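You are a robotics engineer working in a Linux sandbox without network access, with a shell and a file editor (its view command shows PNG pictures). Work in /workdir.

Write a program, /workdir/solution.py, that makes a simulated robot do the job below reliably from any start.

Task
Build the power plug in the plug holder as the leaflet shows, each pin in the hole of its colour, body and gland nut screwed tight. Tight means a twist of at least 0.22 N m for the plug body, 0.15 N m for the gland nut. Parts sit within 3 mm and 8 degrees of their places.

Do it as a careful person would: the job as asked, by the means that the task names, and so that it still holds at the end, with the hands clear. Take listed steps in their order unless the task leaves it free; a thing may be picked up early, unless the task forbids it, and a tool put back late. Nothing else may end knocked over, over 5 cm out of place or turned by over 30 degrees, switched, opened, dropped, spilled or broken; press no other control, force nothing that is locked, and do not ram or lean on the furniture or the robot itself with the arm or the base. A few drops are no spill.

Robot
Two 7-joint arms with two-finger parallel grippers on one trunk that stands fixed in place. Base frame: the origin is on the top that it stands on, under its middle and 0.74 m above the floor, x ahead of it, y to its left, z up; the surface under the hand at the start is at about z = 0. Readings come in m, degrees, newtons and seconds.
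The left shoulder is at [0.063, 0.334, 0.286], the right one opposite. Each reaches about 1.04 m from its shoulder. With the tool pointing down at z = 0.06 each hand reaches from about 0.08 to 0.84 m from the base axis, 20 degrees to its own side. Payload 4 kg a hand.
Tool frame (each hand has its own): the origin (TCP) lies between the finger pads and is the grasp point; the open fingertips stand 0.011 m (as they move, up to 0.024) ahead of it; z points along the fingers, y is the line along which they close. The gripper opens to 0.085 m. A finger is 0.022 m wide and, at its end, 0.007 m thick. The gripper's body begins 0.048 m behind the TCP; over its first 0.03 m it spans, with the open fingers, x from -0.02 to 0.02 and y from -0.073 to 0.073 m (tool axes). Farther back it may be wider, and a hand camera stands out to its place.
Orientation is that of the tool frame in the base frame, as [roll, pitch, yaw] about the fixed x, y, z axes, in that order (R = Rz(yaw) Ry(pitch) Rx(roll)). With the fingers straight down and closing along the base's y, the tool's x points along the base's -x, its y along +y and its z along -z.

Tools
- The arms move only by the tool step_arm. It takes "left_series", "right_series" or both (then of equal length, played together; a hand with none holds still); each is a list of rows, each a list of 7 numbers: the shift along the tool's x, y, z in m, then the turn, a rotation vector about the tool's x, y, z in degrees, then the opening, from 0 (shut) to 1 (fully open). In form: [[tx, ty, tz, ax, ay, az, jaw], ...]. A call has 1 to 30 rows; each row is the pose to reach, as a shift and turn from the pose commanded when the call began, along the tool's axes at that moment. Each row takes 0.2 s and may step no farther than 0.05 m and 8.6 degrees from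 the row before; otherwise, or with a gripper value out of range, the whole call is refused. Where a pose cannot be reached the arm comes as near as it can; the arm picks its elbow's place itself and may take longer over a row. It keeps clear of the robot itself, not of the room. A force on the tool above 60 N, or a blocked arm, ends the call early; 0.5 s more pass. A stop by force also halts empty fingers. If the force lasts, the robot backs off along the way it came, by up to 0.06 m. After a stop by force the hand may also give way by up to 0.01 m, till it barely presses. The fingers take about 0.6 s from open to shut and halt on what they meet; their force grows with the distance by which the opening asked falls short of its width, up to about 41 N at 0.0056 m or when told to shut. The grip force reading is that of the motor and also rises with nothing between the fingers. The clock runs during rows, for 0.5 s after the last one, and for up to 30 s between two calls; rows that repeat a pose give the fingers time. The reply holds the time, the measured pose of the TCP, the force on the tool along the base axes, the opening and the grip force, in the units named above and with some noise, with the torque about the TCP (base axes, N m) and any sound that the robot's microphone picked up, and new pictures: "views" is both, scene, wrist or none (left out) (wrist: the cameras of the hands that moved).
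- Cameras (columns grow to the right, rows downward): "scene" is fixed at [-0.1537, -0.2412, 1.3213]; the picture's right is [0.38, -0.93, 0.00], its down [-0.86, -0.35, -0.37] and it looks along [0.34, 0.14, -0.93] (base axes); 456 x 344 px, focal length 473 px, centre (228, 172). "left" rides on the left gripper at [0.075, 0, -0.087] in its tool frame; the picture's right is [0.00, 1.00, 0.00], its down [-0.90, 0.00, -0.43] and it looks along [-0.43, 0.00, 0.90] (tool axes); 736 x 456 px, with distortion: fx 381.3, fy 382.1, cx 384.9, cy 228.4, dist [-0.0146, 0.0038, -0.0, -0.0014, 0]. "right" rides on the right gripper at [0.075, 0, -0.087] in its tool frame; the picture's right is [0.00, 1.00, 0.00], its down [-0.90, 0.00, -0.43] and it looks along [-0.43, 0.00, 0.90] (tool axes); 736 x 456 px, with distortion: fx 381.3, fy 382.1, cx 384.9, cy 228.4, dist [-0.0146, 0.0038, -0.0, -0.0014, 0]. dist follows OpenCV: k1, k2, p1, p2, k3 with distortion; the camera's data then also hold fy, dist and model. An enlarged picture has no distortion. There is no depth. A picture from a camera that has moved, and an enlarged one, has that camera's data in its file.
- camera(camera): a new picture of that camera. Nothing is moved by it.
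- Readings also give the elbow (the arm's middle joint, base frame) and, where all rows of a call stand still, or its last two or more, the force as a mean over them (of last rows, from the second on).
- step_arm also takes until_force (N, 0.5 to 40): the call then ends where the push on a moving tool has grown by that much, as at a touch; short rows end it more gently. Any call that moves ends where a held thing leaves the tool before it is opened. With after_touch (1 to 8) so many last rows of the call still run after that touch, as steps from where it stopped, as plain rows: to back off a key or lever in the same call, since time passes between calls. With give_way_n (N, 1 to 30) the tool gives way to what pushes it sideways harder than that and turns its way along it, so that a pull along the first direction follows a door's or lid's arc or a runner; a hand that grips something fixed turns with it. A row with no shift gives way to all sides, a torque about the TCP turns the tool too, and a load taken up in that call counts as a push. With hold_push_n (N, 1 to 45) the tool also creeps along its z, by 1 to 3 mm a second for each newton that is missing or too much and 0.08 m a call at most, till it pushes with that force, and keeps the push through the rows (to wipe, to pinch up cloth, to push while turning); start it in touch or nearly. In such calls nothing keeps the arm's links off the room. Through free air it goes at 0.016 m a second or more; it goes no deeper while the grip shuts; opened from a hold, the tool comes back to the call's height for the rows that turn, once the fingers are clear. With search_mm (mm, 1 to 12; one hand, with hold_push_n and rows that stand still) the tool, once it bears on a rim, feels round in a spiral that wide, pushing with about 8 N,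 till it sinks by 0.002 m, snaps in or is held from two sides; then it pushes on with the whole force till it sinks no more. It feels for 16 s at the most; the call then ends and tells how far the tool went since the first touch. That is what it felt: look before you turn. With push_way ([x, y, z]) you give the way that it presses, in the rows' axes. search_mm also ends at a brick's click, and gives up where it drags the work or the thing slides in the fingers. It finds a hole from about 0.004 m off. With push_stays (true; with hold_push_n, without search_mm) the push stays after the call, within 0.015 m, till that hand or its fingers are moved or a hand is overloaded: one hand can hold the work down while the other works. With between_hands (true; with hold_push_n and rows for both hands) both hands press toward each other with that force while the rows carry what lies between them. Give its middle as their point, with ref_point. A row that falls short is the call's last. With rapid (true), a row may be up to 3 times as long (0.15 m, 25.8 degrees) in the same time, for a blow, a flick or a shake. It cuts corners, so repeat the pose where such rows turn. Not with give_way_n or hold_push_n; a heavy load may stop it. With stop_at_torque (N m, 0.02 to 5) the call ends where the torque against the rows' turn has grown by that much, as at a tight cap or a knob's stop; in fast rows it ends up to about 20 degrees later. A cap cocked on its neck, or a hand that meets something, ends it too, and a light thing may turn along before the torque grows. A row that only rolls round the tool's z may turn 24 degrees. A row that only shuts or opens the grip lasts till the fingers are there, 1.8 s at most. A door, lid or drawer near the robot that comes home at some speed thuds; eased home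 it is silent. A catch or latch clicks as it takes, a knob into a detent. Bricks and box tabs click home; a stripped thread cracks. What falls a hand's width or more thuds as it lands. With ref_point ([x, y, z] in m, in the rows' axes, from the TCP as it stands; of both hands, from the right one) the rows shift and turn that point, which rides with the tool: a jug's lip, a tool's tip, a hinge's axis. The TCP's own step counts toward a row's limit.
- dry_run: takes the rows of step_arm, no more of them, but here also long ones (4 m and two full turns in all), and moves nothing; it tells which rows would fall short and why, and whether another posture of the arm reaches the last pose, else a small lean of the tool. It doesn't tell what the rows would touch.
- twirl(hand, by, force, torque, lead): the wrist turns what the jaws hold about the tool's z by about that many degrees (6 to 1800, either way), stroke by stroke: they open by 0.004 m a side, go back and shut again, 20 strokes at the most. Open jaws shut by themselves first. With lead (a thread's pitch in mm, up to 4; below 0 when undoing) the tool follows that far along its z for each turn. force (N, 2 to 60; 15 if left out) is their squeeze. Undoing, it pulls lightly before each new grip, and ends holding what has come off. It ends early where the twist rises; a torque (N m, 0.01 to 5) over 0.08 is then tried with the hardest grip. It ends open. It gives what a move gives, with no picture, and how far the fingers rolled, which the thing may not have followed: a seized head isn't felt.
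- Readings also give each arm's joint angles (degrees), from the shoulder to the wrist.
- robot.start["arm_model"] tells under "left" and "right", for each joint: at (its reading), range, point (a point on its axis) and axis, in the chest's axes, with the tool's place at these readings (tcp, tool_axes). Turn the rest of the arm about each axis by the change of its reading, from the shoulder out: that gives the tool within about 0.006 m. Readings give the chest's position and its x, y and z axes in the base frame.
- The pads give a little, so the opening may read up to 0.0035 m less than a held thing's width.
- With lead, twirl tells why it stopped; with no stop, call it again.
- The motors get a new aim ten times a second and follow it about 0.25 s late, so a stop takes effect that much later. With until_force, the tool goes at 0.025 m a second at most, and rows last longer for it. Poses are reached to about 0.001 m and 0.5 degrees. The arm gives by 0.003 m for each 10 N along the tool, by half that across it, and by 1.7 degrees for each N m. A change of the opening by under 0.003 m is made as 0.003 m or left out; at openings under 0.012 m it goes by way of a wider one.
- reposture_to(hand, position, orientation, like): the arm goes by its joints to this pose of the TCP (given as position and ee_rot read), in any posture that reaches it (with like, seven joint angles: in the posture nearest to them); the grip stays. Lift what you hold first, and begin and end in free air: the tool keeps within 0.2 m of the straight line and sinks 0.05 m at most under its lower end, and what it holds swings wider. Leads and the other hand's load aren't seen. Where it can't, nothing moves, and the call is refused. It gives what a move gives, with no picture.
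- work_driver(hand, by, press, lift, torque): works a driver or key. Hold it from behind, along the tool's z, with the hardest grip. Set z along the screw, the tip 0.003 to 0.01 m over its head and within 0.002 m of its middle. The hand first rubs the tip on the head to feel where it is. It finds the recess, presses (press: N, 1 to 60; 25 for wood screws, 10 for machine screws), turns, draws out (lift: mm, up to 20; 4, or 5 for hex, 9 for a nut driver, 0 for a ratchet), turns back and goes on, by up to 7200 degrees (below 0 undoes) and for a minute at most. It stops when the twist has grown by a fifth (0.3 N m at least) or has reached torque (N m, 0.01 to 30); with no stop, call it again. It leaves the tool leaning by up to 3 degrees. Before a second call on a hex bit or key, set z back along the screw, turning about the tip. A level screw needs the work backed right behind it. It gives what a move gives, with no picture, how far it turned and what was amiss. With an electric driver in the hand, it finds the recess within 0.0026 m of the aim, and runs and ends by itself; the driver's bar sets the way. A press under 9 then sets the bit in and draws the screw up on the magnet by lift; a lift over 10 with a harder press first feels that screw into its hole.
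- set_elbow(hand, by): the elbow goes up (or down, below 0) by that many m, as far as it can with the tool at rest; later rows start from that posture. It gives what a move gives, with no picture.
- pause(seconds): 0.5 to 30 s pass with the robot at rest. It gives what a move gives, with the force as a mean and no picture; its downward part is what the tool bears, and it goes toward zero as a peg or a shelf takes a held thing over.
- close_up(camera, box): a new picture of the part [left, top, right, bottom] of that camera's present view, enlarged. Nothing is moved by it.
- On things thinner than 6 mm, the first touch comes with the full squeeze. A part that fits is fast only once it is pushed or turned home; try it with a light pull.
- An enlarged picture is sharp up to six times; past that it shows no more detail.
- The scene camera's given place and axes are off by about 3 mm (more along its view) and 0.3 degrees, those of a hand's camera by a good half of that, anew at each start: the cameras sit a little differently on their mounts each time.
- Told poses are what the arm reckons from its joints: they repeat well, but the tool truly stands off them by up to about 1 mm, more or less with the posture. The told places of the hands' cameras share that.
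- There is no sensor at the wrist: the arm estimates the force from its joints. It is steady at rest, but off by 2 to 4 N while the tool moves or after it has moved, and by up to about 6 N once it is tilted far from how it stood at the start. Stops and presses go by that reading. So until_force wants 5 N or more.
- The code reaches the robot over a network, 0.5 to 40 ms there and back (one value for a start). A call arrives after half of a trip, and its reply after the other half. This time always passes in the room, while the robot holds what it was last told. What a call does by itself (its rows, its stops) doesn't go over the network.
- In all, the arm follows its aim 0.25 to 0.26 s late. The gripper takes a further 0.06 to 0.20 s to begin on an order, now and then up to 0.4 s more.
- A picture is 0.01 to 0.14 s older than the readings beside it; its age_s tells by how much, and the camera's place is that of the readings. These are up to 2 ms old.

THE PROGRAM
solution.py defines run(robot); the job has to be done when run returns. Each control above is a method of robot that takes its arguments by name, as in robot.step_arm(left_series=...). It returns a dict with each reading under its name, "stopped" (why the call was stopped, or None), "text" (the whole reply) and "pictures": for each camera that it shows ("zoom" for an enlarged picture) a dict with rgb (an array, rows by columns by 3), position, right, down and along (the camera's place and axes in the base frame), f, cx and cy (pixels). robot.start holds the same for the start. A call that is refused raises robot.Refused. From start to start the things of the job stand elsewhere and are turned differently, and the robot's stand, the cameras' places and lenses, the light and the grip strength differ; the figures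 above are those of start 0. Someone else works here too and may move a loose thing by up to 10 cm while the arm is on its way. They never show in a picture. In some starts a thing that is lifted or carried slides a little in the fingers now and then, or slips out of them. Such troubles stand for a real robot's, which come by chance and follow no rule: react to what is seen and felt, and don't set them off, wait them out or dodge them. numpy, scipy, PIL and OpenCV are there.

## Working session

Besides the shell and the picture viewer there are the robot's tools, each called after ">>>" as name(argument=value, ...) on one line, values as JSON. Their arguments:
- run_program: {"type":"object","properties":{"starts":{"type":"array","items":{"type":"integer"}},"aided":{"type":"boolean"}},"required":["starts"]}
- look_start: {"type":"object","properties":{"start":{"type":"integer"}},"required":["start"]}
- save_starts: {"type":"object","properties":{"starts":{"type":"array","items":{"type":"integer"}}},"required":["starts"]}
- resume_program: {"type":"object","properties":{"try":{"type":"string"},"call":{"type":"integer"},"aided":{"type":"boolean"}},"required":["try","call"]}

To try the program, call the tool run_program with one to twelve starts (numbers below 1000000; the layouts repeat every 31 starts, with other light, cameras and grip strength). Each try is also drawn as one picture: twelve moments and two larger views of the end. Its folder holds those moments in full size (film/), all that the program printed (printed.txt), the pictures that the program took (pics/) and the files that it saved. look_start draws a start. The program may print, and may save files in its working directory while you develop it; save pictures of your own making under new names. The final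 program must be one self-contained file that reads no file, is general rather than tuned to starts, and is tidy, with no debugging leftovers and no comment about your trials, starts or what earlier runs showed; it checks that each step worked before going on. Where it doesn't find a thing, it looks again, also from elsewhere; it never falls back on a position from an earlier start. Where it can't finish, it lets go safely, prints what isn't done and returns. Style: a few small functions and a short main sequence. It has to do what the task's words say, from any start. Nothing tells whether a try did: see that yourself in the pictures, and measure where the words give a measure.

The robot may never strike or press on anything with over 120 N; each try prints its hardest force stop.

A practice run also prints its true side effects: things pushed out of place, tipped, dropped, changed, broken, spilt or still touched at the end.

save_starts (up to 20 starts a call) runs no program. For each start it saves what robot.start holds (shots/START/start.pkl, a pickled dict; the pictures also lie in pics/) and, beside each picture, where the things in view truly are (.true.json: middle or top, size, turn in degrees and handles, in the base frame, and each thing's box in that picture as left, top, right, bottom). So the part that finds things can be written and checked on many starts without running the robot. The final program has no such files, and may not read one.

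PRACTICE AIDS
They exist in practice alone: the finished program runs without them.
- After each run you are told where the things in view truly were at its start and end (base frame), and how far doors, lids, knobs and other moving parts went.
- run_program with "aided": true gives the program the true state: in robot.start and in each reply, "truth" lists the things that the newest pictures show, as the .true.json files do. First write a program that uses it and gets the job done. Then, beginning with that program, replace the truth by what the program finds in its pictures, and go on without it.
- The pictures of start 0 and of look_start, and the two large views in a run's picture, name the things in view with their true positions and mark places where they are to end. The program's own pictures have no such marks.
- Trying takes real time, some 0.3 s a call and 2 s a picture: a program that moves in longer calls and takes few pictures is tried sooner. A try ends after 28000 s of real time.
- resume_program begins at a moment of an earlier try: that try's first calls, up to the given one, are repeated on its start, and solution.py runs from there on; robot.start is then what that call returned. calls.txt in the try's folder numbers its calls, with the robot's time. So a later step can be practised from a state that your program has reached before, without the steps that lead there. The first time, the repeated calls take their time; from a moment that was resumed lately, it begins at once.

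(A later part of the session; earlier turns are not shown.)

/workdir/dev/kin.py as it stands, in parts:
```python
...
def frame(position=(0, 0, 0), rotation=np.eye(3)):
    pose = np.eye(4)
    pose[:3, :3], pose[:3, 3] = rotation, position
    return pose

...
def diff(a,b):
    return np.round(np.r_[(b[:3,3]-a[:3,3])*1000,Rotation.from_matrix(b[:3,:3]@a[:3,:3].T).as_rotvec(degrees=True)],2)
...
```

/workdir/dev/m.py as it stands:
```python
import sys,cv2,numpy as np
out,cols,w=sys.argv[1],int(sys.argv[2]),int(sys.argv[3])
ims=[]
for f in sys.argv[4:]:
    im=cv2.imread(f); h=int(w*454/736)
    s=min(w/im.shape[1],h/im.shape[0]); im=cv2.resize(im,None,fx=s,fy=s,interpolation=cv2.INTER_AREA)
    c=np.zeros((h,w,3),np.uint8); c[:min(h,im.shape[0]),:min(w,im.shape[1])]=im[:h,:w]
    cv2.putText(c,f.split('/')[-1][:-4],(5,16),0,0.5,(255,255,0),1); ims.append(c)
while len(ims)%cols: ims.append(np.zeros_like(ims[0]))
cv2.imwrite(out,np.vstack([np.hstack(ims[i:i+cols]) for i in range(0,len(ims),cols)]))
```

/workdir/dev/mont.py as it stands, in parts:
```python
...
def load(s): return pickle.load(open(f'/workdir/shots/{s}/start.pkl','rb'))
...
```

>>> run_program(starts=[0])

```text
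start 0: the program ran to its end; ended at 222 s after 90 calls; force stops 0; side effects: none; picture: runs/008_start0/film.png
truly, at the start (base frame, m): plug shell middle [0.262, 0.005, 0.032], turned 169.0 degrees; contact carrier middle [0.109, 0.142, 0.015], turned 171.0 degrees; green contact pin middle [0.23, -0.248, 0.049], turned -90.0 degrees; brown contact pin middle [0.23, -0.134, 0.048], turned -90.0 degrees; black contact pin middle [0.23, -0.286, 0.048], turned -90.0 degrees; grey contact pin middle [0.23, -0.172, 0.048], turned -90.0 degrees; blue contact pin middle [0.23, -0.21, 0.048], turned -90.0 degrees; pin retainer middle [0.408, 0.107, 0.006], turned -23.0 degrees; sealing ring middle [0.109, 0.029, 0.004], turned 86.0 degrees; clamping cage middle [0.447, -0.342, 0.012], turned -158.0 degrees; cable grommet middle [0.403, -0.171, 0.013], turned -177.0 degrees; plug body middle [0.317, 0.335, 0.03], turned 155.0 degrees; gland nut middle [0.103, -0.141, 0.017], turned -160.0 degrees; leaflet middle [0.594, 0.055, 0.133], turned -94.0 degrees; parts carton middle [0.605, -0.34, 0.075], turned -92.0 degrees
truly, at the end (base frame, m): plug shell middle [0.262, 0.005, 0.032], turned 169.0 degrees; contact carrier middle [0.109, 0.142, 0.015], turned 171.0 degrees; green contact pin middle [0.23, -0.248, 0.049], turned -90.0 degrees; brown contact pin middle [0.23, -0.134, 0.048], turned -90.0 degrees; grey contact pin middle [0.23, -0.172, 0.048], turned -90.0 degrees; blue contact pin middle [0.23, -0.21, 0.048], turned -90.0 degrees; pin retainer middle [0.408, 0.107, 0.006], turned -23.0 degrees; sealing ring middle [0.109, 0.029, 0.004], turned 86.0 degrees; cable grommet middle [0.403, -0.171, 0.013], turned -177.0 degrees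; plug body middle [0.317, 0.335, 0.03], turned 155.0 degrees; gland nut middle [0.103, -0.141, 0.017], turned -160.0 degrees; leaflet middle [0.594, 0.055, 0.133], turned -94.0 degrees; parts carton middle [0.605, 0.46, 0.075], turned -87.0 degrees
0.2 -60 13.9 err [-0.4   0.    0.1  -0.05 -0.09  0.  ] q [41.2, 2.3, -5.3, 126.5, 0.3, 51.1, -16.7] F [0.7, -0.2, 0.8]
0.2 30 20.2 err [-0.2   0.2  -0.4  -0.09  0.05  0.1 ] q [43.0, 2.3, -3.3, 126.5, 0.1, 51.1, -106.4] F [0.5, -1.1, 0.9]
0.2 120 35.7 err [ 0.   -0.1   0.1  -0.31  0.06  0.1 ] q [42.1, 2.3, -4.0, 126.5, -0.1, 51.1, 163.9] F [1.8, -0.8, 1.4]
0.2 210 42.0 err [ 0.  -0.3 -0.4 -0.   0.   0. ] q [43.8, 2.4, -2.6, 126.5, 0.1, 51.1, 73.6] F [-0.4, -0.1, 0.3]
0.11 210 45.0 err [ 0.4 -0.3  0.  -0.   0.  -0.1] q [43.7, 14.8, -3.0, 135.6, 1.5, 29.6, 72.2] F [0.5, -0.3, 0.7]
0.11 120 51.2 err [ 0.2   0.2  -0.3  -0.1  -0.17 -0.1 ] q [39.1, 15.0, -8.6, 135.7, 4.7, 29.4, 158.7] F [-0.6, -0.9, 0.6]
0.11 30 66.7 err [ 0.3  -0.1   0.1  -0.1  -0.17 -0.1 ] q [41.0, 14.8, -6.4, 135.7, 3.5, 29.4, -110.0] F [0.5, -1.1, 1.1]
0.11 -60 73.0 err [ 0.2  -0.5  -0.3   0.07 -0.27  0.3 ] q [40.0, 15.0, -7.8, 135.6, 4.5, 29.4, -21.7] F [0.0, -0.2, 0.0]
1 0.0851
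0.6 0.0513
0.15 0.0123
0.2 -60 106.0 err [0.7 0.1 0.1 0.1 0.2 0.1] q [86.1, 33.0, 28.5, 84.8, -16.7, 66.4, -54.7] F [0.5, -0.7, -0.2]
0.2 30 112.2 err [-0.1 -0.1 -0.2 -0.1 -0.2 -0.3] q [83.0, 32.3, 22.6, 84.7, -12.7, 65.6, 31.5] F [0.9, -0.5, 1.5]
0.2 120 118.7 err [-0.2  0.2 -0.2  0.1  0.   0.2] q [84.6, 32.5, 25.5, 84.9, -14.8, 65.8, 123.7] F [-0.3, 0.3, 0.6]
0.2 210 133.9 err [ 0.1 -0.1 -0.5  0.  -0.1  0.3] q [89.4, 33.8, 33.7, 85.0, -19.5, 67.1, -142.3] F [0.6, -1.0, 0.3]
0.11 210 136.4 err [ 0.3 -0.3 -0.4 -0.1 -0.1  0.3] q [87.5, 40.3, 30.4, 91.9, -23.7, 54.3, -138.8] F [-0.2, 0.5, 2.2]
0.11 120 151.6 err [-0.2  0.1 -0.3 -0.  -0.1 -0.1] q [83.5, 39.2, 23.4, 91.7, -18.2, 52.8, 126.2] F [0.6, -0.5, -0.5]
0.11 30 158.2 err [-0.3 -0.2  0.  -0.   0.1  0.2] q [81.6, 38.8, 20.5, 91.7, -16.2, 52.5, 34.9] F [0.8, -1.1, 0.1]
0.11 -60 164.7 err [-0.1  0.4 -0.5  0.2  0.1 -0. ] q [79.1, 38.4, 16.5, 91.6, -13.2, 51.8, -57.7] F [0.3, -0.5, 0.2]
1 0.0851
0.6 0.0513
0.15 0.0132
1 0.0851 0.0
0.7 0.0592 0.0
0.53 0.0451 0.2
0.33 0.0284 0.0
0.12 0.0103 0.0
0 0.0 30.5
```

```bash
cd /workdir/runs/008_start0; python3 ../../dev/m.py ../../dev/b.png 3 560 cal_left_0.11_30.png cal_right_0.2_120.png fing_left_1.png fing_left_0.6.png fing_right_0.15.png tip_1.png tip_0.7.png tip_0.33.png tip_0.png
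```

```text
(no output)
```

View /workdir/dev/b.png

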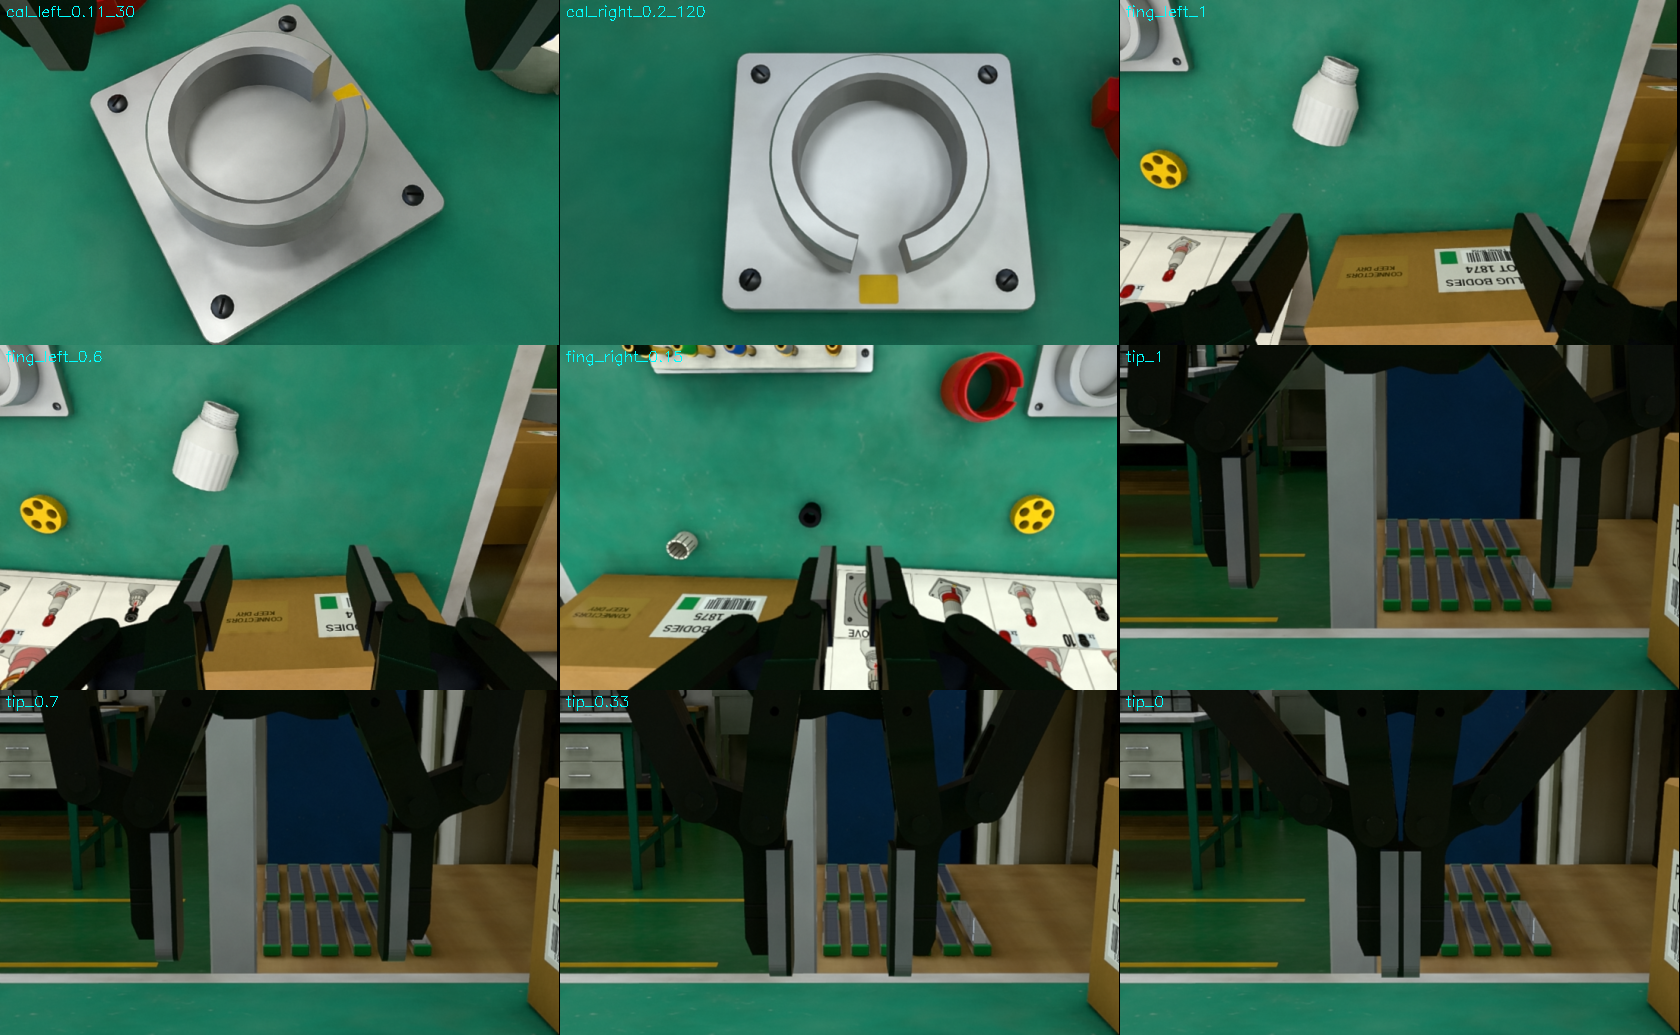

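```bash
cd /workdir; cat > dev/ba.py <<'E'
import sys; sys.path.insert(0,'/workdir/dev')
from kin import *
import glob
from scipy.optimize import least_squares
def campose(p):
    R=Rotation.from_matrix(np.array([p['right'],p['down'],p['along']]).T).as_matrix()
    return frame(p['position'],R)
def nudge(v): return frame(v[:3],Rotation.from_rotvec(v[3:6]).as_matrix())
def proj(p,C,X):
    d=(np.atleast_2d(X)-C[:3,3])@C[:3,:3]
    return np.stack([p['cx']+p['f']*d[:,0]/d[:,2],p['cy']+p.get('fy',p['f'])*d[:,1]/d[:,2]],1)
if __name__=='__main__':
  for h in ('left','right'):
    P=[pickle.load(open(f,'rb')) for f in sorted(glob.glob(f'runs/008_start0/cal_{h}*.pkl'))]
    S0=np.array([[0.24+a*.041,0.14+b*.041,0.009] for a in(-1,1) for b in(-1,1)])
    obs=[]
    for i,p in enumerate(P):
        g=p['rgb'].max(2); m=(g<75).astype(np.uint8); m=cv2.morphologyEx(m,cv2.MORPH_CLOSE,np.ones((5,5)))
        cs,_=cv2.findContours(m,cv2.RETR_EXTERNAL,cv2.CHAIN_APPROX_NONE)
        E=[cv2.fitEllipse(cv2.convexHull(c)) for c in cs if 200<cv2.contourArea(c)<1500 and len(cv2.convexHull(c))>5]
        for k,u in enumerate(proj(p,campose(p),S0)):
            e=min(E,key=lambda e:np.hypot(*(np.array(e[0])-u)))
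            if np.hypot(*(np.array(e[0])-u))<25 and e[1][1]/e[1][0]<1.3: obs.append((i,k,*e[0]))
    def res(x):
        S=x[6:18].reshape(4,3)
        return np.r_[np.concatenate([(proj(P[i],campose(P[i])@nudge(x[:6]),S[k])[0]-[u,v]) for i,k,u,v in obs]),x[:3]/0.0017*.3,x[3:6]/0.003*.3,(S[:,2]-S[:,2].mean())*1e4]
    s=least_squares(res,np.r_[np.zeros(6),S0.ravel()],loss='soft_l1',x_scale=1e-3)
    print(h,len(obs),'t',s.x[:3]*1e3,'r',np.degrees(s.x[3:6]),'rms',s.fun[:2*len(obs)].std()); print(s.x[6:].reshape(4,3)*1e3, s.x[6:].reshape(4,3).mean(0))
    print([np.linalg.inv(p['tool'])@campose(p) for p in P[:1]][0], np.mean([(np.linalg.inv(p['tool'])@campose(p))[:3] for p in P],0))
    np.save(f'dev/he_{h}.npy',s.x[:6])
E
python3 dev/ba.py
```

```text
Traceback (most recent call last):
  File "/workdir/dev/ba.py", line 27, in <module>
    s=least_squares(res,np.r_[np.zeros(6),S0.ravel()],loss='soft_l1',x_scale=1e-3)
  File "/workdir/dev/ba.py", line 26, in res
    return np.r_[np.concatenate([(proj(P[i],campose(P[i])@nudge(x[:6]),S[k])[0]-[u,v]) for i,k,u,v in obs]),x[:3]/0.0017*.3,x[3:6]/0.003*.3,(S[:,2]-S[:,2].mean())*1e4]
                 ~~~~~~~~~~~~~~^^^^^^^^^^^^^^^^^^^^^^^^^^^^^^^^^^^^^^^^^^^^^^^^^^^^^^^^^^^^^^^^^^^^^^^^^^^^
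ValueError: need at least one array to concatenate
```

```bash
cd /workdir; python3 - <<'E'
import sys; sys.path.insert(0,'dev')
from ba import *
p=pickle.load(open('runs/008_start0/cal_right_0.2_120.pkl','rb'))
C=campose(p)
for u,v in np.array([[760,74],[988,74],[750,279],[1007,279]]):
    u=735-(u-560)*736/560; v=453-v*736/560
    d=C[:3,:3]@[(u-p['cx'])/p['f'],(v-p['cy'])/p['f'],1]; print(C[:3,3]+d*(0.009-C[2,3])/d[2], p['rgb'][int(v),int(u)])
E
```

```text
[0.2808 0.1723 0.009 ] [124 129 131]
[0.281  0.0789 0.009 ] [84 89 92]
[0.2002 0.172  0.009 ] [ 9 11 11]
[0.2005 0.0788 0.009 ] [20 24 24]
```

```bash
cd /workdir; sed -i 's/0.24+a\*.041,0.14+b\*.041/0.24+a*.040,0.125+b*.0465/; s/g<75/g<95/' dev/ba.py; python3 dev/ba.py
```

```text
left 28 t [0.5871 2.8665 0.2063] r [ 0.1248  0.0835 -0.0023] rms 0.4538788636092731
[[200.3198  78.1222  12.7951]
 [200.2701 170.4507  12.7945]
 [280.574   78.2139  12.812 ]
 [280.5081 170.508   12.7994]] [0.2404 0.1243 0.0128]
[[ 0.0008 -0.9024 -0.4309  0.0746]
 [ 1.      0.0009 -0.     -0.0004]
 [ 0.0004 -0.4309  0.9024 -0.0873]
 [ 0.      0.      0.      1.    ]] [[ 0.001  -0.9029 -0.4299  0.075 ]
 [ 1.      0.0009  0.0005  0.0001]
 [-0.     -0.4299  0.9029 -0.0873]]
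right 28 t [-0.0245  0.0842 -1.0905] r [ 0.0421 -0.0222 -0.0412] rms 0.3021328327239123
[[199.1135  79.3166  13.0394]
 [198.8984 171.432   13.0514]
 [279.2221  79.4449  13.0316]
 [279.0342 171.5922  13.0489]] [0.2391 0.1254 0.013 ]
[[ 0.0015 -0.9022 -0.4313  0.0741]
 [ 1.      0.0012  0.0011 -0.    ]
 [-0.0005 -0.4313  0.9022 -0.0873]
 [ 0.      0.      0.      1.    ]] [[ 0.0007 -0.9027 -0.4302  0.075 ]
 [ 1.      0.0006  0.0003  0.    ]
 [-0.     -0.4302  0.9027 -0.0873]]
```

```bash
cd /workdir; cat > dev/meas.py <<'E'
import sys; sys.path.insert(0,'/workdir/dev')
from ba import *
from scipy.ndimage import map_coordinates, gaussian_filter
from scipy.optimize import minimize
from scipy.signal import find_peaks
def load(f,h):
    p=pickle.load(open(f,'rb')); p['C']=campose(p)@nudge(np.load(f'/workdir/dev/he_{h}.npy')); p['im']=np.sqrt(p['rgb'].astype(float)/255); return p
def samp(p,X):
    u=proj(p,p['C'],X.reshape(-1,3))
    return np.stack([map_coordinates(p['im'][...,c],[u[:,1],u[:,0]],order=1,mode='nearest') for c in range(3)],-1).reshape(X.shape)
def polar(p,c,z,r,a=np.arange(0,360,3)):
    a=np.radians(a)[:,None]
    return samp(p,np.stack([c[0]+r*np.cos(a),c[1]+r*np.sin(a),z+0*a*r],-1))
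def centre(p,c,z,r):
    def f(c):
        s=polar(p,c/1e3,z,r).mean(0); return -(np.diff(s,axis=0)**2).sum()
    G=[np.array(c)*1e3+[i,j] for i in np.arange(-3,3.1,.5) for j in np.arange(-3,3.1,.5)]
    c=min(G,key=f)
    return minimize(f,c,method='Nelder-Mead',options=dict(initial_simplex=c+np.array([[0,0],[.3,0],[0,.3]]),xatol=.01)).x/1e3
def peaks(s,x,th=0.0012):
    g=np.linalg.norm(np.gradient(gaussian_filter(s,(1,0)),axis=0),axis=1); k,_=find_peaks(g,height=th,prominence=th/2)
    return ' '.join(f'{x[i]*1e3:.2f}({g[i]*1e3:.0f})' for i in k)
if __name__=='__main__':
  A='runs/005_start0/'; B='runs/006_start0/'
  for n,c,z,R,top,side in [('shell',(.262,.005),.064,.033,('plug_shell_top','left'),('shell_side','left')),
     ('carrier',(.109,.142),.030,.025,('contact_carrier_top','left'),('carrier_side','right')),
     ('ret',(.408,.107),.012,.026,('pin_retainer_top','left'),('ret_side','right')),
     ('ring',(.109,.029),.008,.032,('sealing_ring_top','left'),('ring_side','right')),
     ('cage',(.447,-.342),.024,.016,None,('cage_side','left')),
     ('grommet',(.403,-.171),.025,.016,('cable_grommet_top','right'),('grommet_side','left')),
     ('nut',(.103,-.141),.033,.025,('gland_nut_top','right'),('nut_side','left')),
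     ('pin',(.23,-.21),.089,.008,('blue_contact_pin_top','right'),None)]:
    r=np.arange(0.001,R,0.00003)
    if top:
        p=load(A+top[0]+'.pkl',top[1]); c1=centre(p,c,z,r[::3]); print(n,'top',c1*1e3,'H',p['C'][:3,3]-[*c1,z],'\n   ',peaks(polar(p,c1,z,r).mean(0),r))
    if side:
        p=load(B+side[0]+'.pkl',side[1]); c1=centre(p,c,z,r[::3]); d=p['C'][:3,3]-[*c1,z]; az=np.degrees(np.arctan2(d[1],d[0]))
        print(n,'side',c1*1e3,'dist',np.hypot(*d[:2]),d[2])
        r2=np.arange(0.001,R*1.3+z*np.hypot(*d[:2])/d[2],0.00003)
        print('   near',peaks(polar(p,c1,z,r2,az+np.arange(-2,2.1,.25)).mean(0),r2,.0008)); print('   far',peaks(polar(p,c1,z,r,az+180+np.arange(-5,5,.5)).mean(0),r,.0008))
        print('   lat',peaks(polar(p,c1,z,r,np.r_[az+90+np.arange(-3,3,.5),az-90+np.arange(-3,3,.5)]).mean(0),r,.0008))
E
python3 dev/meas.py
```

```text
shell top [262.6306   2.9829] H [0.0022 0.0035 0.1883] 
    18.13(27) 18.67(13) 18.85(14) 20.80(7) 21.01(8) 21.31(12) 23.44(7) 24.28(17) 24.94(7) 25.48(9) 25.99(9) 27.01(10) 27.28(37) 27.49(34)
shell side [260.7138   2.9069] dist 0.1212331176322863 0.0907477605889368
   near 1.09(8) 1.33(8) 1.69(8) 2.05(13) 2.26(16) 2.74(14) 2.98(4) 3.40(2) 3.61(2) 4.06(15) 4.51(23) 4.78(7) 5.17(9) 5.38(7) 5.86(4) 6.25(7) 6.64(4) 6.94(4) 7.18(5) 7.54(7) 7.75(5) 8.20(7) 8.59(6) 8.83(4) 8.98(2) 9.31(7) 9.58(9) 9.82(4) 10.00(4) 10.30(7) 10.57(7) 11.08(3) 11.56(3) 11.92(2) 12.13(2) 12.43(3) 12.76(3) 13.39(3) 13.57(5) 13.78(4) 14.11(4) 14.38(2) 14.62(1) 15.01(2) 15.34(5) 15.58(3) 16.06(2) 16.42(6) 16.81(5) 17.14(1) 17.47(3) 17.86(2) 18.13(2) 18.55(3) 18.70(2) 18.85(2) 19.18(2) 19.42(3) 19.72(4) 19.96(4) 20.20(3) 20.47(3) 20.71(4) 20.92(2) 21.10(3) 21.31(4) 21.61(5) 21.97(4) 22.15(2) 22.42(3) 22.81(3) 23.14(2) 23.26(3) 23.53(6) 23.92(4) 24.07(2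) 24.22(3) 24.55(1) 24.91(3) 25.36(3) 25.54(2) 25.81(2) 26.14(3) 26.47(3) 26.62(2) 26.83(3) 27.10(2) 27.43(2) 27.61(1) 27.79(2) 28.00(2) 28.30(2) 28.51(2) 28.87(3) 29.17(2) 29.44(2) 29.65(4) 29.86(2) 30.76(3) 31.00(1) 31.24(3) 31.60(2) 31.81(1) 32.08(1) 32.32(3) 32.92(5) 33.10(3) 33.25(3) 33.43(4) 33.85(2) 34.27(2) 34.63(4) 34.99(22) 35.23(21) 35.92(3) 36.34(2) 36.82(2) 37.12(4) 37.30(5) 37.63(5) 38.38(67) 40.51(1) 43.48(3) 43.72(42) 44.38(19) 44.56(7) 45.19(1) 45.43(1) 45.58(1) 45.76(2) 46.00(1) 46.27(4) 46.45(1) 46.93(1) 47.14(2) 47.32(1) 47.95(1) 49.12(1) 49.75(7) 50.08(2) 50.32(1) 50.47(2) 50.77(1) 51.01(1) 51.16(1) 52.21(1) 52.99(1) 53.14(1) 53.38(1) 53.68(1) 54.19(1) 103.00(2) 104.59(2) 106.18(1) 107.86(1) 108.76(1) 109.63(2) 111.46(2) 112.36(1) 113.32(2) 114.43(1) 115.21(2) 116.11(1) 117.25(2) 119.32(2) 120.49(1) 120.85(1) 121.48(2) 122.32(1) 123.01(1) 123.64(2) 124.51(1) 124.87(1) 125.59(1) 125.98(2) 126.61(1) 127.36(1) 127.72(1)
   far 1.06(4) 1.48(2) 1.81(2) 2.17(3) 2.86(3) 3.37(2) 4.12(2) 4.54(3) 4.78(4) 5.11(2) 5.32(2) 5.47(2) 5.65(3) 6.13(2) 6.52(4) 7.15(3) 7.42(2) 7.93(3) 8.50(2) 8.77(3) 9.25(2) 9.70(4) 10.18(3) 10.51(2) 10.90(3) 11.14(2) 11.77(1) 12.31(2) 12.67(4) 13.24(3) 13.54(2) 13.66(2) 14.29(3) 14.83(3) 15.13(2) 15.49(2) 15.76(2) 16.39(3) 17.50(1) 17.83(1) 18.31(2) 18.58(1) 18.79(1) 19.03(1) 19.39(1) 19.93(1) 20.29(2) 21.43(2) 22.06(2) 22.81(5) 23.29(37) 23.80(3) 24.61(2) 25.18(24) 26.59(17)
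   lat 1.12(10) 1.30(5) 1.42(3) 1.60(3) 1.81(9) 2.02(7) 2.35(6) 2.59(6) 2.77(6) 3.04(9) 3.28(3) 3.58(6) 3.73(7) 4.03(5) 4.30(3) 4.45(2) 4.60(3) 4.75(14) 4.90(9) 5.02(7) 5.20(5) 5.53(5) 5.95(4) 6.13(6) 6.25(6) 6.52(3) 6.97(5) 7.21(8) 7.39(2) 7.54(3) 7.72(8) 7.90(3) 8.05(3) 8.20(7) 8.44(4) 8.59(4) 8.83(9) 9.01(7) 9.37(6) 9.52(4) 9.76(6) 10.09(4) 10.36(4) 10.84(3) 10.96(3) 11.14(9) 11.50(8) 11.65(5) 11.86(5) 12.04(6) 12.52(2) 12.70(5) 13.12(3) 13.27(3) 13.51(3) 13.66(2) 13.78(2) 13.90(2) 14.05(2) 14.20(3) 14.47(2) 14.68(4) 14.86(4) 15.07(2) 15.37(4) 15.52(3) 15.79(2) 15.97(2) 16.12(3) 16.27(2) 16.45(2) 16.60(3) 16.81(4) 17.08(3) 17.32(3) 17.50(2) 17.74(3) 17.89(3) 18.19(2) 18.31(2) 18.52(7) 18.76(7) 19.21(3) 19.39(2) 19.60(6) 19.78(3) 20.05(3) 20.26(4) 20.50(3) 20.62(4) 20.77(2) 21.13(3) 21.40(3) 21.55(3) 21.88(5) 22.24(2) 22.39(3) 22.78(4) 23.08(6) 23.32(41) 23.59(6) 24.01(3) 24.25(37) 24.52(2) 25.39(6) 25.87(55)
carrier top [109.3797 139.6618] H [0.0021 0.0039 0.2068] 
    8.26(20) 9.22(6) 9.67(3) 10.51(4) 10.81(9) 11.11(3) 11.29(2) 11.47(2) 11.71(2) 12.10(19) 12.91(8) 13.84(2) 15.25(4) 15.79(6) 16.21(5) 17.53(7) 17.95(6) 18.49(6) 19.27(1) 19.63(3) 19.84(4) 20.11(2) 20.77(4) 21.40(6) 21.88(7) 22.30(3) 22.48(10) 22.75(93)
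carrier side [108.148  139.8318] dist 0.2586865807029728 0.13563622430561972
   near 7.45(21) 8.05(1) 9.58(3) 10.15(24) 10.78(1) 13.72(28) 14.32(1) 14.89(1) 16.33(1) 18.10(1) 18.67(24) 21.46(8) 21.79(28) 22.66(29) 23.20(1) 56.95(1) 62.29(1) 62.92(1) 63.10(2) 63.55(40) 64.39(18) 66.43(1) 76.93(2)
   far 22.96(25)
   lat 8.38(33) 9.16(12) 9.85(3) 10.48(1) 11.08(15) 11.38(14) 11.53(14) 12.16(4) 12.46(3) 13.18(4) 13.63(1) 14.68(1) 14.98(3) 15.58(2) 16.15(2) 17.11(4) 17.71(8) 18.19(9) 18.61(8) 19.12(6) 19.57(7) 21.04(15) 21.19(15) 21.34(16) 22.57(61)
ret top [408.7914 107.1914] H [0.0004 0.0006 0.2159] 
    8.59(10) 9.31(17) 16.51(2) 16.84(2) 17.29(2) 17.68(2) 18.16(3) 18.43(3) 18.67(4) 19.21(3) 20.29(9) 21.34(9) 22.09(7) 23.80(1) 24.07(26) 24.28(30) 24.49(62)
ret side [406.6563 106.0632] dist 0.21616091589952172 0.11783350871051519
   near 6.34(1) 7.33(2) 7.87(8) 8.44(3) 8.74(1) 9.31(6) 9.94(31) 10.48(5) 10.78(4) 11.95(2) 12.22(2) 12.52(2) 13.09(2) 13.60(2) 13.96(1) 14.50(1) 14.89(1) 15.28(1) 15.97(1) 16.27(2) 17.29(1) 17.86(3) 18.43(3) 18.70(1) 19.24(1) 19.54(2) 21.16(47) 21.70(8) 22.78(3) 23.05(3) 23.83(6) 24.34(34) 24.88(6) 25.21(2) 25.96(3) 26.83(1) 27.19(2) 28.21(3) 28.48(3) 29.50(1) 29.74(2) 29.98(1) 30.49(1) 30.73(1) 30.97(1) 31.21(1) 31.48(2) 31.87(1) 32.14(1) 32.68(2) 33.13(3) 33.67(2) 34.15(1) 34.36(1) 34.63(2) 35.59(2) 35.83(1) 36.07(1) 37.00(2) 37.27(1) 37.48(1) 37.72(1) 39.13(2) 39.58(2) 40.72(16) 40.96(19) 43.24(2) 44.71(1)
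   far 23.86(11) 24.52(17)
   lat 4.69(1) 6.22(1) 6.49(1) 6.97(1) 8.20(2) 8.95(7) 9.25(4) 9.55(3) 9.88(6) 10.63(6) 11.08(7) 11.56(3) 11.86(4) 12.43(3) 13.45(1) 13.66(3) 14.11(1) 14.38(2) 14.56(1) 15.55(2) 16.00(2) 16.39(3) 16.93(3) 17.29(3) 18.04(5) 18.55(7) 19.24(4) 20.59(2) 24.25(41)
ring top [108.8513  27.7041] H [0.0027 0.0029 0.2167] 
    25.36(27) 25.84(18) 26.29(46) 26.56(29) 26.86(30) 27.13(6) 28.87(6) 29.11(20) 29.35(37) 29.65(41)
ring side [107.3614  28.4799] dist 0.2065813352282592 0.14162535336912158
   near 2.38(1) 3.70(1) 14.80(1) 26.02(25) 28.45(13) 29.53(50) 30.19(12) 30.76(2) 31.06(3) 31.90(1) 32.32(3) 32.56(2) 32.98(3) 33.40(2) 33.82(2) 34.45(2) 34.84(1) 35.08(3) 35.29(2) 35.68(1) 36.52(3) 37.15(4) 37.75(20) 38.14(21) 41.56(1) 44.11(1) 46.93(1)
   far 3.22(1) 6.10(1) 7.15(1) 9.22(2) 11.20(1) 13.84(4) 14.74(15) 16.15(2) 16.60(1) 17.68(2) 18.22(1) 18.94(1) 19.27(2) 19.87(2) 20.23(1) 21.37(1) 21.67(1) 22.51(1) 23.26(1) 23.80(1) 24.55(2) 25.21(7) 26.05(23) 26.50(5) 27.46(11) 29.95(18)
   lat 2.59(1) 5.14(1) 5.35(1) 5.65(1) 6.43(1) 8.23(1) 8.68(1) 9.79(1) 11.17(1) 12.07(1) 14.50(1) 15.01(1) 15.58(1) 16.21(1) 17.32(1) 18.73(1) 19.69(2) 20.80(2) 21.70(3) 22.99(13) 23.23(12) 23.50(10) 23.83(3) 24.04(2) 24.16(2) 24.37(1) 24.55(3) 24.73(3) 24.97(4) 25.57(2) 25.78(13) 26.17(46) 26.44(12) 26.77(20) 29.02(13) 29.56(36)
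cage side [ 447.9412 -343.5537] dist 0.2734915673589227 0.11742351493603134
   near 1.06(4) 1.48(3) 1.99(2) 2.38(2) 2.62(2) 3.58(3) 4.06(3) 4.78(1) 5.26(3) 5.95(2) 6.43(1) 7.12(2) 7.57(1) 8.26(2) 8.53(3) 8.77(2) 9.22(1) 9.46(2) 10.33(3) 10.60(1) 11.05(2) 11.71(22) 11.98(46) 13.54(1) 13.93(7) 14.38(3) 14.80(13) 15.07(2) 15.46(1) 15.70(1) 16.57(1) 17.02(1) 17.89(1) 18.55(1) 19.60(1) 19.81(1) 20.02(1) 21.10(1) 21.31(1) 21.73(1) 22.15(1) 22.57(1) 23.41(1) 23.83(1) 24.25(1) 25.69(1) 26.50(1) 27.28(1) 27.94(1) 28.66(1) 30.13(1) 31.90(1) 32.89(1) 33.28(1) 33.88(1) 35.38(1) 36.37(1) 36.94(1) 37.69(1) 38.95(1) 39.73(1) 40.30(1) 40.66(1) 43.21(2) 43.39(1) 43.78(32) 44.32(2) 50.98(1) 56.83(1) 57.13(4) 57.49(58) 57.82(11) 58.45(10) 59.62(2) 60.70(1) 62.11(1)
   far 1.06(6) 1.99(4) 3.67(2) 4.69(2) 6.22(1) 6.91(1) 7.75(1) 8.95(1) 9.52(2) 10.03(2) 10.57(14) 11.56(1) 12.07(8) 13.00(2) 14.23(23) 14.74(15) 15.28(2)
   lat 1.06(65) 1.24(10) 1.39(1) 1.69(1) 1.84(1) 2.17(1) 2.35(1) 2.59(1) 3.31(1) 3.61(1) 3.88(1) 4.00(1) 4.15(1) 4.48(3) 4.84(69) 5.05(12) 5.20(3) 5.32(3) 5.41(5) 5.65(81) 5.83(78) 6.40(12) 6.61(73) 6.88(5) 7.15(1) 7.48(1) 8.71(2) 9.25(10) 9.55(60) 9.76(19) 10.03(82) 10.24(70) 10.42(9) 10.54(80) 10.87(2) 11.29(5) 11.68(17) 11.92(122) 12.22(33) 12.52(32) 13.21(5) 13.51(1) 14.08(45) 14.41(44) 14.92(1) 15.22(1)
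grommet top [ 401.7972 -171.0404] H [ 0.0012 -0.0004  0.2229] 
    4.99(3) 5.53(2) 6.37(38) 6.67(5) 6.97(15) 7.60(2) 7.81(36) 12.40(31) 12.61(2) 13.48(92) 14.98(1)
grommet side [ 402.9995 -171.7203] dist 0.2272824676137234 0.09632679199589153
   near 1.15(4) 1.36(6) 1.60(6) 2.11(6) 2.32(5) 2.56(6) 2.77(8) 3.04(4) 3.49(7) 3.76(8) 4.66(7) 4.96(3) 5.17(5) 5.38(7) 6.34(39) 6.82(3) 9.04(1) 9.31(1) 10.90(2) 12.88(1) 13.09(1) 13.99(1) 15.07(26) 15.67(3) 16.54(1) 17.44(1) 18.28(1) 18.70(1) 19.75(2) 20.35(1) 20.77(2) 21.19(1) 23.02(1) 23.44(1) 23.83(2) 24.43(2) 24.64(1) 25.27(1) 25.84(1) 26.20(1) 26.62(2) 27.01(1) 28.36(1) 29.71(2) 30.49(7) 30.70(16) 31.06(5) 31.63(5) 32.92(1) 33.13(3) 33.49(2) 33.85(2) 34.03(3) 34.24(2) 35.14(2) 35.35(1) 36.04(1) 36.94(2) 37.15(3) 37.54(2) 37.87(1) 38.20(2) 38.56(2) 39.79(1) 40.48(2) 40.84(2) 41.20(2) 41.71(1) 42.04(1) 42.22(2) 42.55(2) 42.73(3) 43.09(1) 44.23(1) 44.77(2) 45.10(1) 45.28(1) 45.76(2) 46.15(1) 46.45(1) 46.75(2) 47.23(3) 47.44(2) 48.07(1) 48.25(1) 48.70(3) 49.03(1) 49.36(2) 49.51(2) 49.69(2) 49.87(1) 50.14(3) 50.32(2) 50.62(2) 50.80(1) 51.10(2) 51.55(1) 51.88(1) 52.06(1) 52.36(1) 52.75(1) 52.99(2) 53.14(1) 53.71(6) 53.92(6) 54.34(30) 54.97(14) 55.42(7) 56.59(3) 57.22(2) 57.85(2) 58.42(2) 58.99(1) 59.89(1) 60.19(1)
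   far 1.12(2) 1.27(3) 1.78(5) 2.26(6) 2.80(5) 3.04(3) 3.52(5) 3.76(2) 4.00(2) 4.48(3) 4.78(4) 5.02(2) 5.53(3) 6.04(6) 6.55(30) 7.12(1) 7.57(1) 9.61(1) 13.42(13) 13.93(40) 14.50(5)
   lat 1.09(12) 1.18(9) 1.36(18) 1.57(18) 1.75(8) 1.96(16) 2.23(6) 2.41(12) 2.59(11) 2.80(10) 2.89(8) 2.98(6) 3.10(9) 3.37(8) 3.58(11) 3.76(9) 3.94(8) 4.15(12) 4.24(5) 4.33(10) 4.48(8) 4.69(6) 4.84(14) 5.02(11) 5.20(7) 5.29(5) 5.38(11) 5.77(16) 5.95(7) 6.07(10) 6.31(7) 6.43(13) 6.61(8) 6.94(36) 7.48(3) 7.75(4) 8.59(1) 8.71(2) 8.98(1) 9.37(1) 9.55(1) 9.85(2) 10.03(2) 10.51(1) 10.60(2) 10.78(1) 10.90(1) 11.02(2) 11.29(1) 11.68(1) 12.37(3) 12.52(3) 12.70(1) 13.00(4) 13.51(62) 14.80(1) 15.28(1) 15.55(1)
nut top [ 101.7691 -141.1564] H [-0.0002 -0.0006  0.2251] 
    1.90(2) 2.14(2) 2.62(1) 3.31(2) 8.86(59) 20.20(19) 22.21(37) 22.42(36)
nut side [ 100.65   -143.0871] dist 0.20654023748876554 0.13007507530582146
   near 1.06(5) 1.45(3) 1.93(8) 2.65(5) 3.10(7) 3.34(4) 4.09(2) 5.20(6) 6.16(3) 6.58(7) 7.03(6) 7.27(3) 7.48(3) 7.96(3) 9.10(72) 9.55(8) 10.21(1) 11.32(1) 12.64(1) 12.88(1) 16.54(1) 17.17(1) 17.59(1) 20.11(3) 20.50(11) 20.74(4) 21.34(1) 26.98(1) 29.11(14) 30.70(1) 32.38(1) 33.10(2) 33.49(2) 34.39(2) 35.11(1) 35.35(1) 36.07(1) 37.15(1) 37.33(2) 37.72(1) 38.05(1) 39.13(1) 39.46(1) 39.67(1) 40.33(1) 40.57(2) 42.07(1) 43.87(1) 44.35(1) 45.88(1) 46.51(1) 47.05(1) 47.32(1) 48.22(1) 48.85(1) 49.69(1) 50.50(1) 50.68(1) 51.01(1) 51.64(2) 52.12(2) 52.30(1) 52.45(1) 52.60(1) 53.23(1) 53.74(2) 54.22(1) 54.82(1) 55.24(1) 56.17(1) 56.80(1) 57.22(1) 57.43(1) 57.61(1) 57.94(1) 58.39(2) 58.78(1) 59.53(2) 60.10(36) 61.57(1) 61.75(3)
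   far 1.42(10) 1.90(22) 2.38(10) 2.62(3) 2.86(3) 3.10(7) 3.46(4) 4.06(3) 4.84(4) 5.38(2) 5.59(2) 5.92(2) 6.55(3) 6.85(3) 7.39(3) 7.63(3) 8.11(2) 8.38(8) 9.13(58) 9.40(11) 20.05(32)
   lat 1.09(8) 1.54(3) 1.81(3) 2.05(4) 2.17(8) 2.32(7) 2.56(6) 2.80(6) 3.07(4) 3.31(5) 3.58(6) 3.85(5) 4.09(5) 4.24(8) 4.48(10) 4.63(5) 4.87(6) 5.14(12) 5.62(10) 5.92(12) 6.28(7) 6.40(5) 6.55(6) 6.79(4) 7.06(2) 7.18(2) 7.33(1) 7.42(1) 7.54(9) 7.81(9) 7.96(2) 8.17(3) 8.32(8) 8.56(5) 8.83(13) 9.10(83) 9.34(13) 9.61(2) 9.73(2) 10.00(1) 10.36(1) 10.63(1) 10.87(1) 11.17(1) 11.65(1) 11.89(2) 12.28(1) 12.43(2) 12.79(2) 12.97(1) 13.99(1) 15.25(1) 15.49(1) 16.15(1) 17.14(1) 18.82(1) 20.35(26) 21.19(24)
pin top [ 228.9792 -209.9576] H [-0.0003 -0.0008  0.2008] 
    1.78(12) 2.47(54) 4.21(33) 5.26(30) 6.31(6)
```

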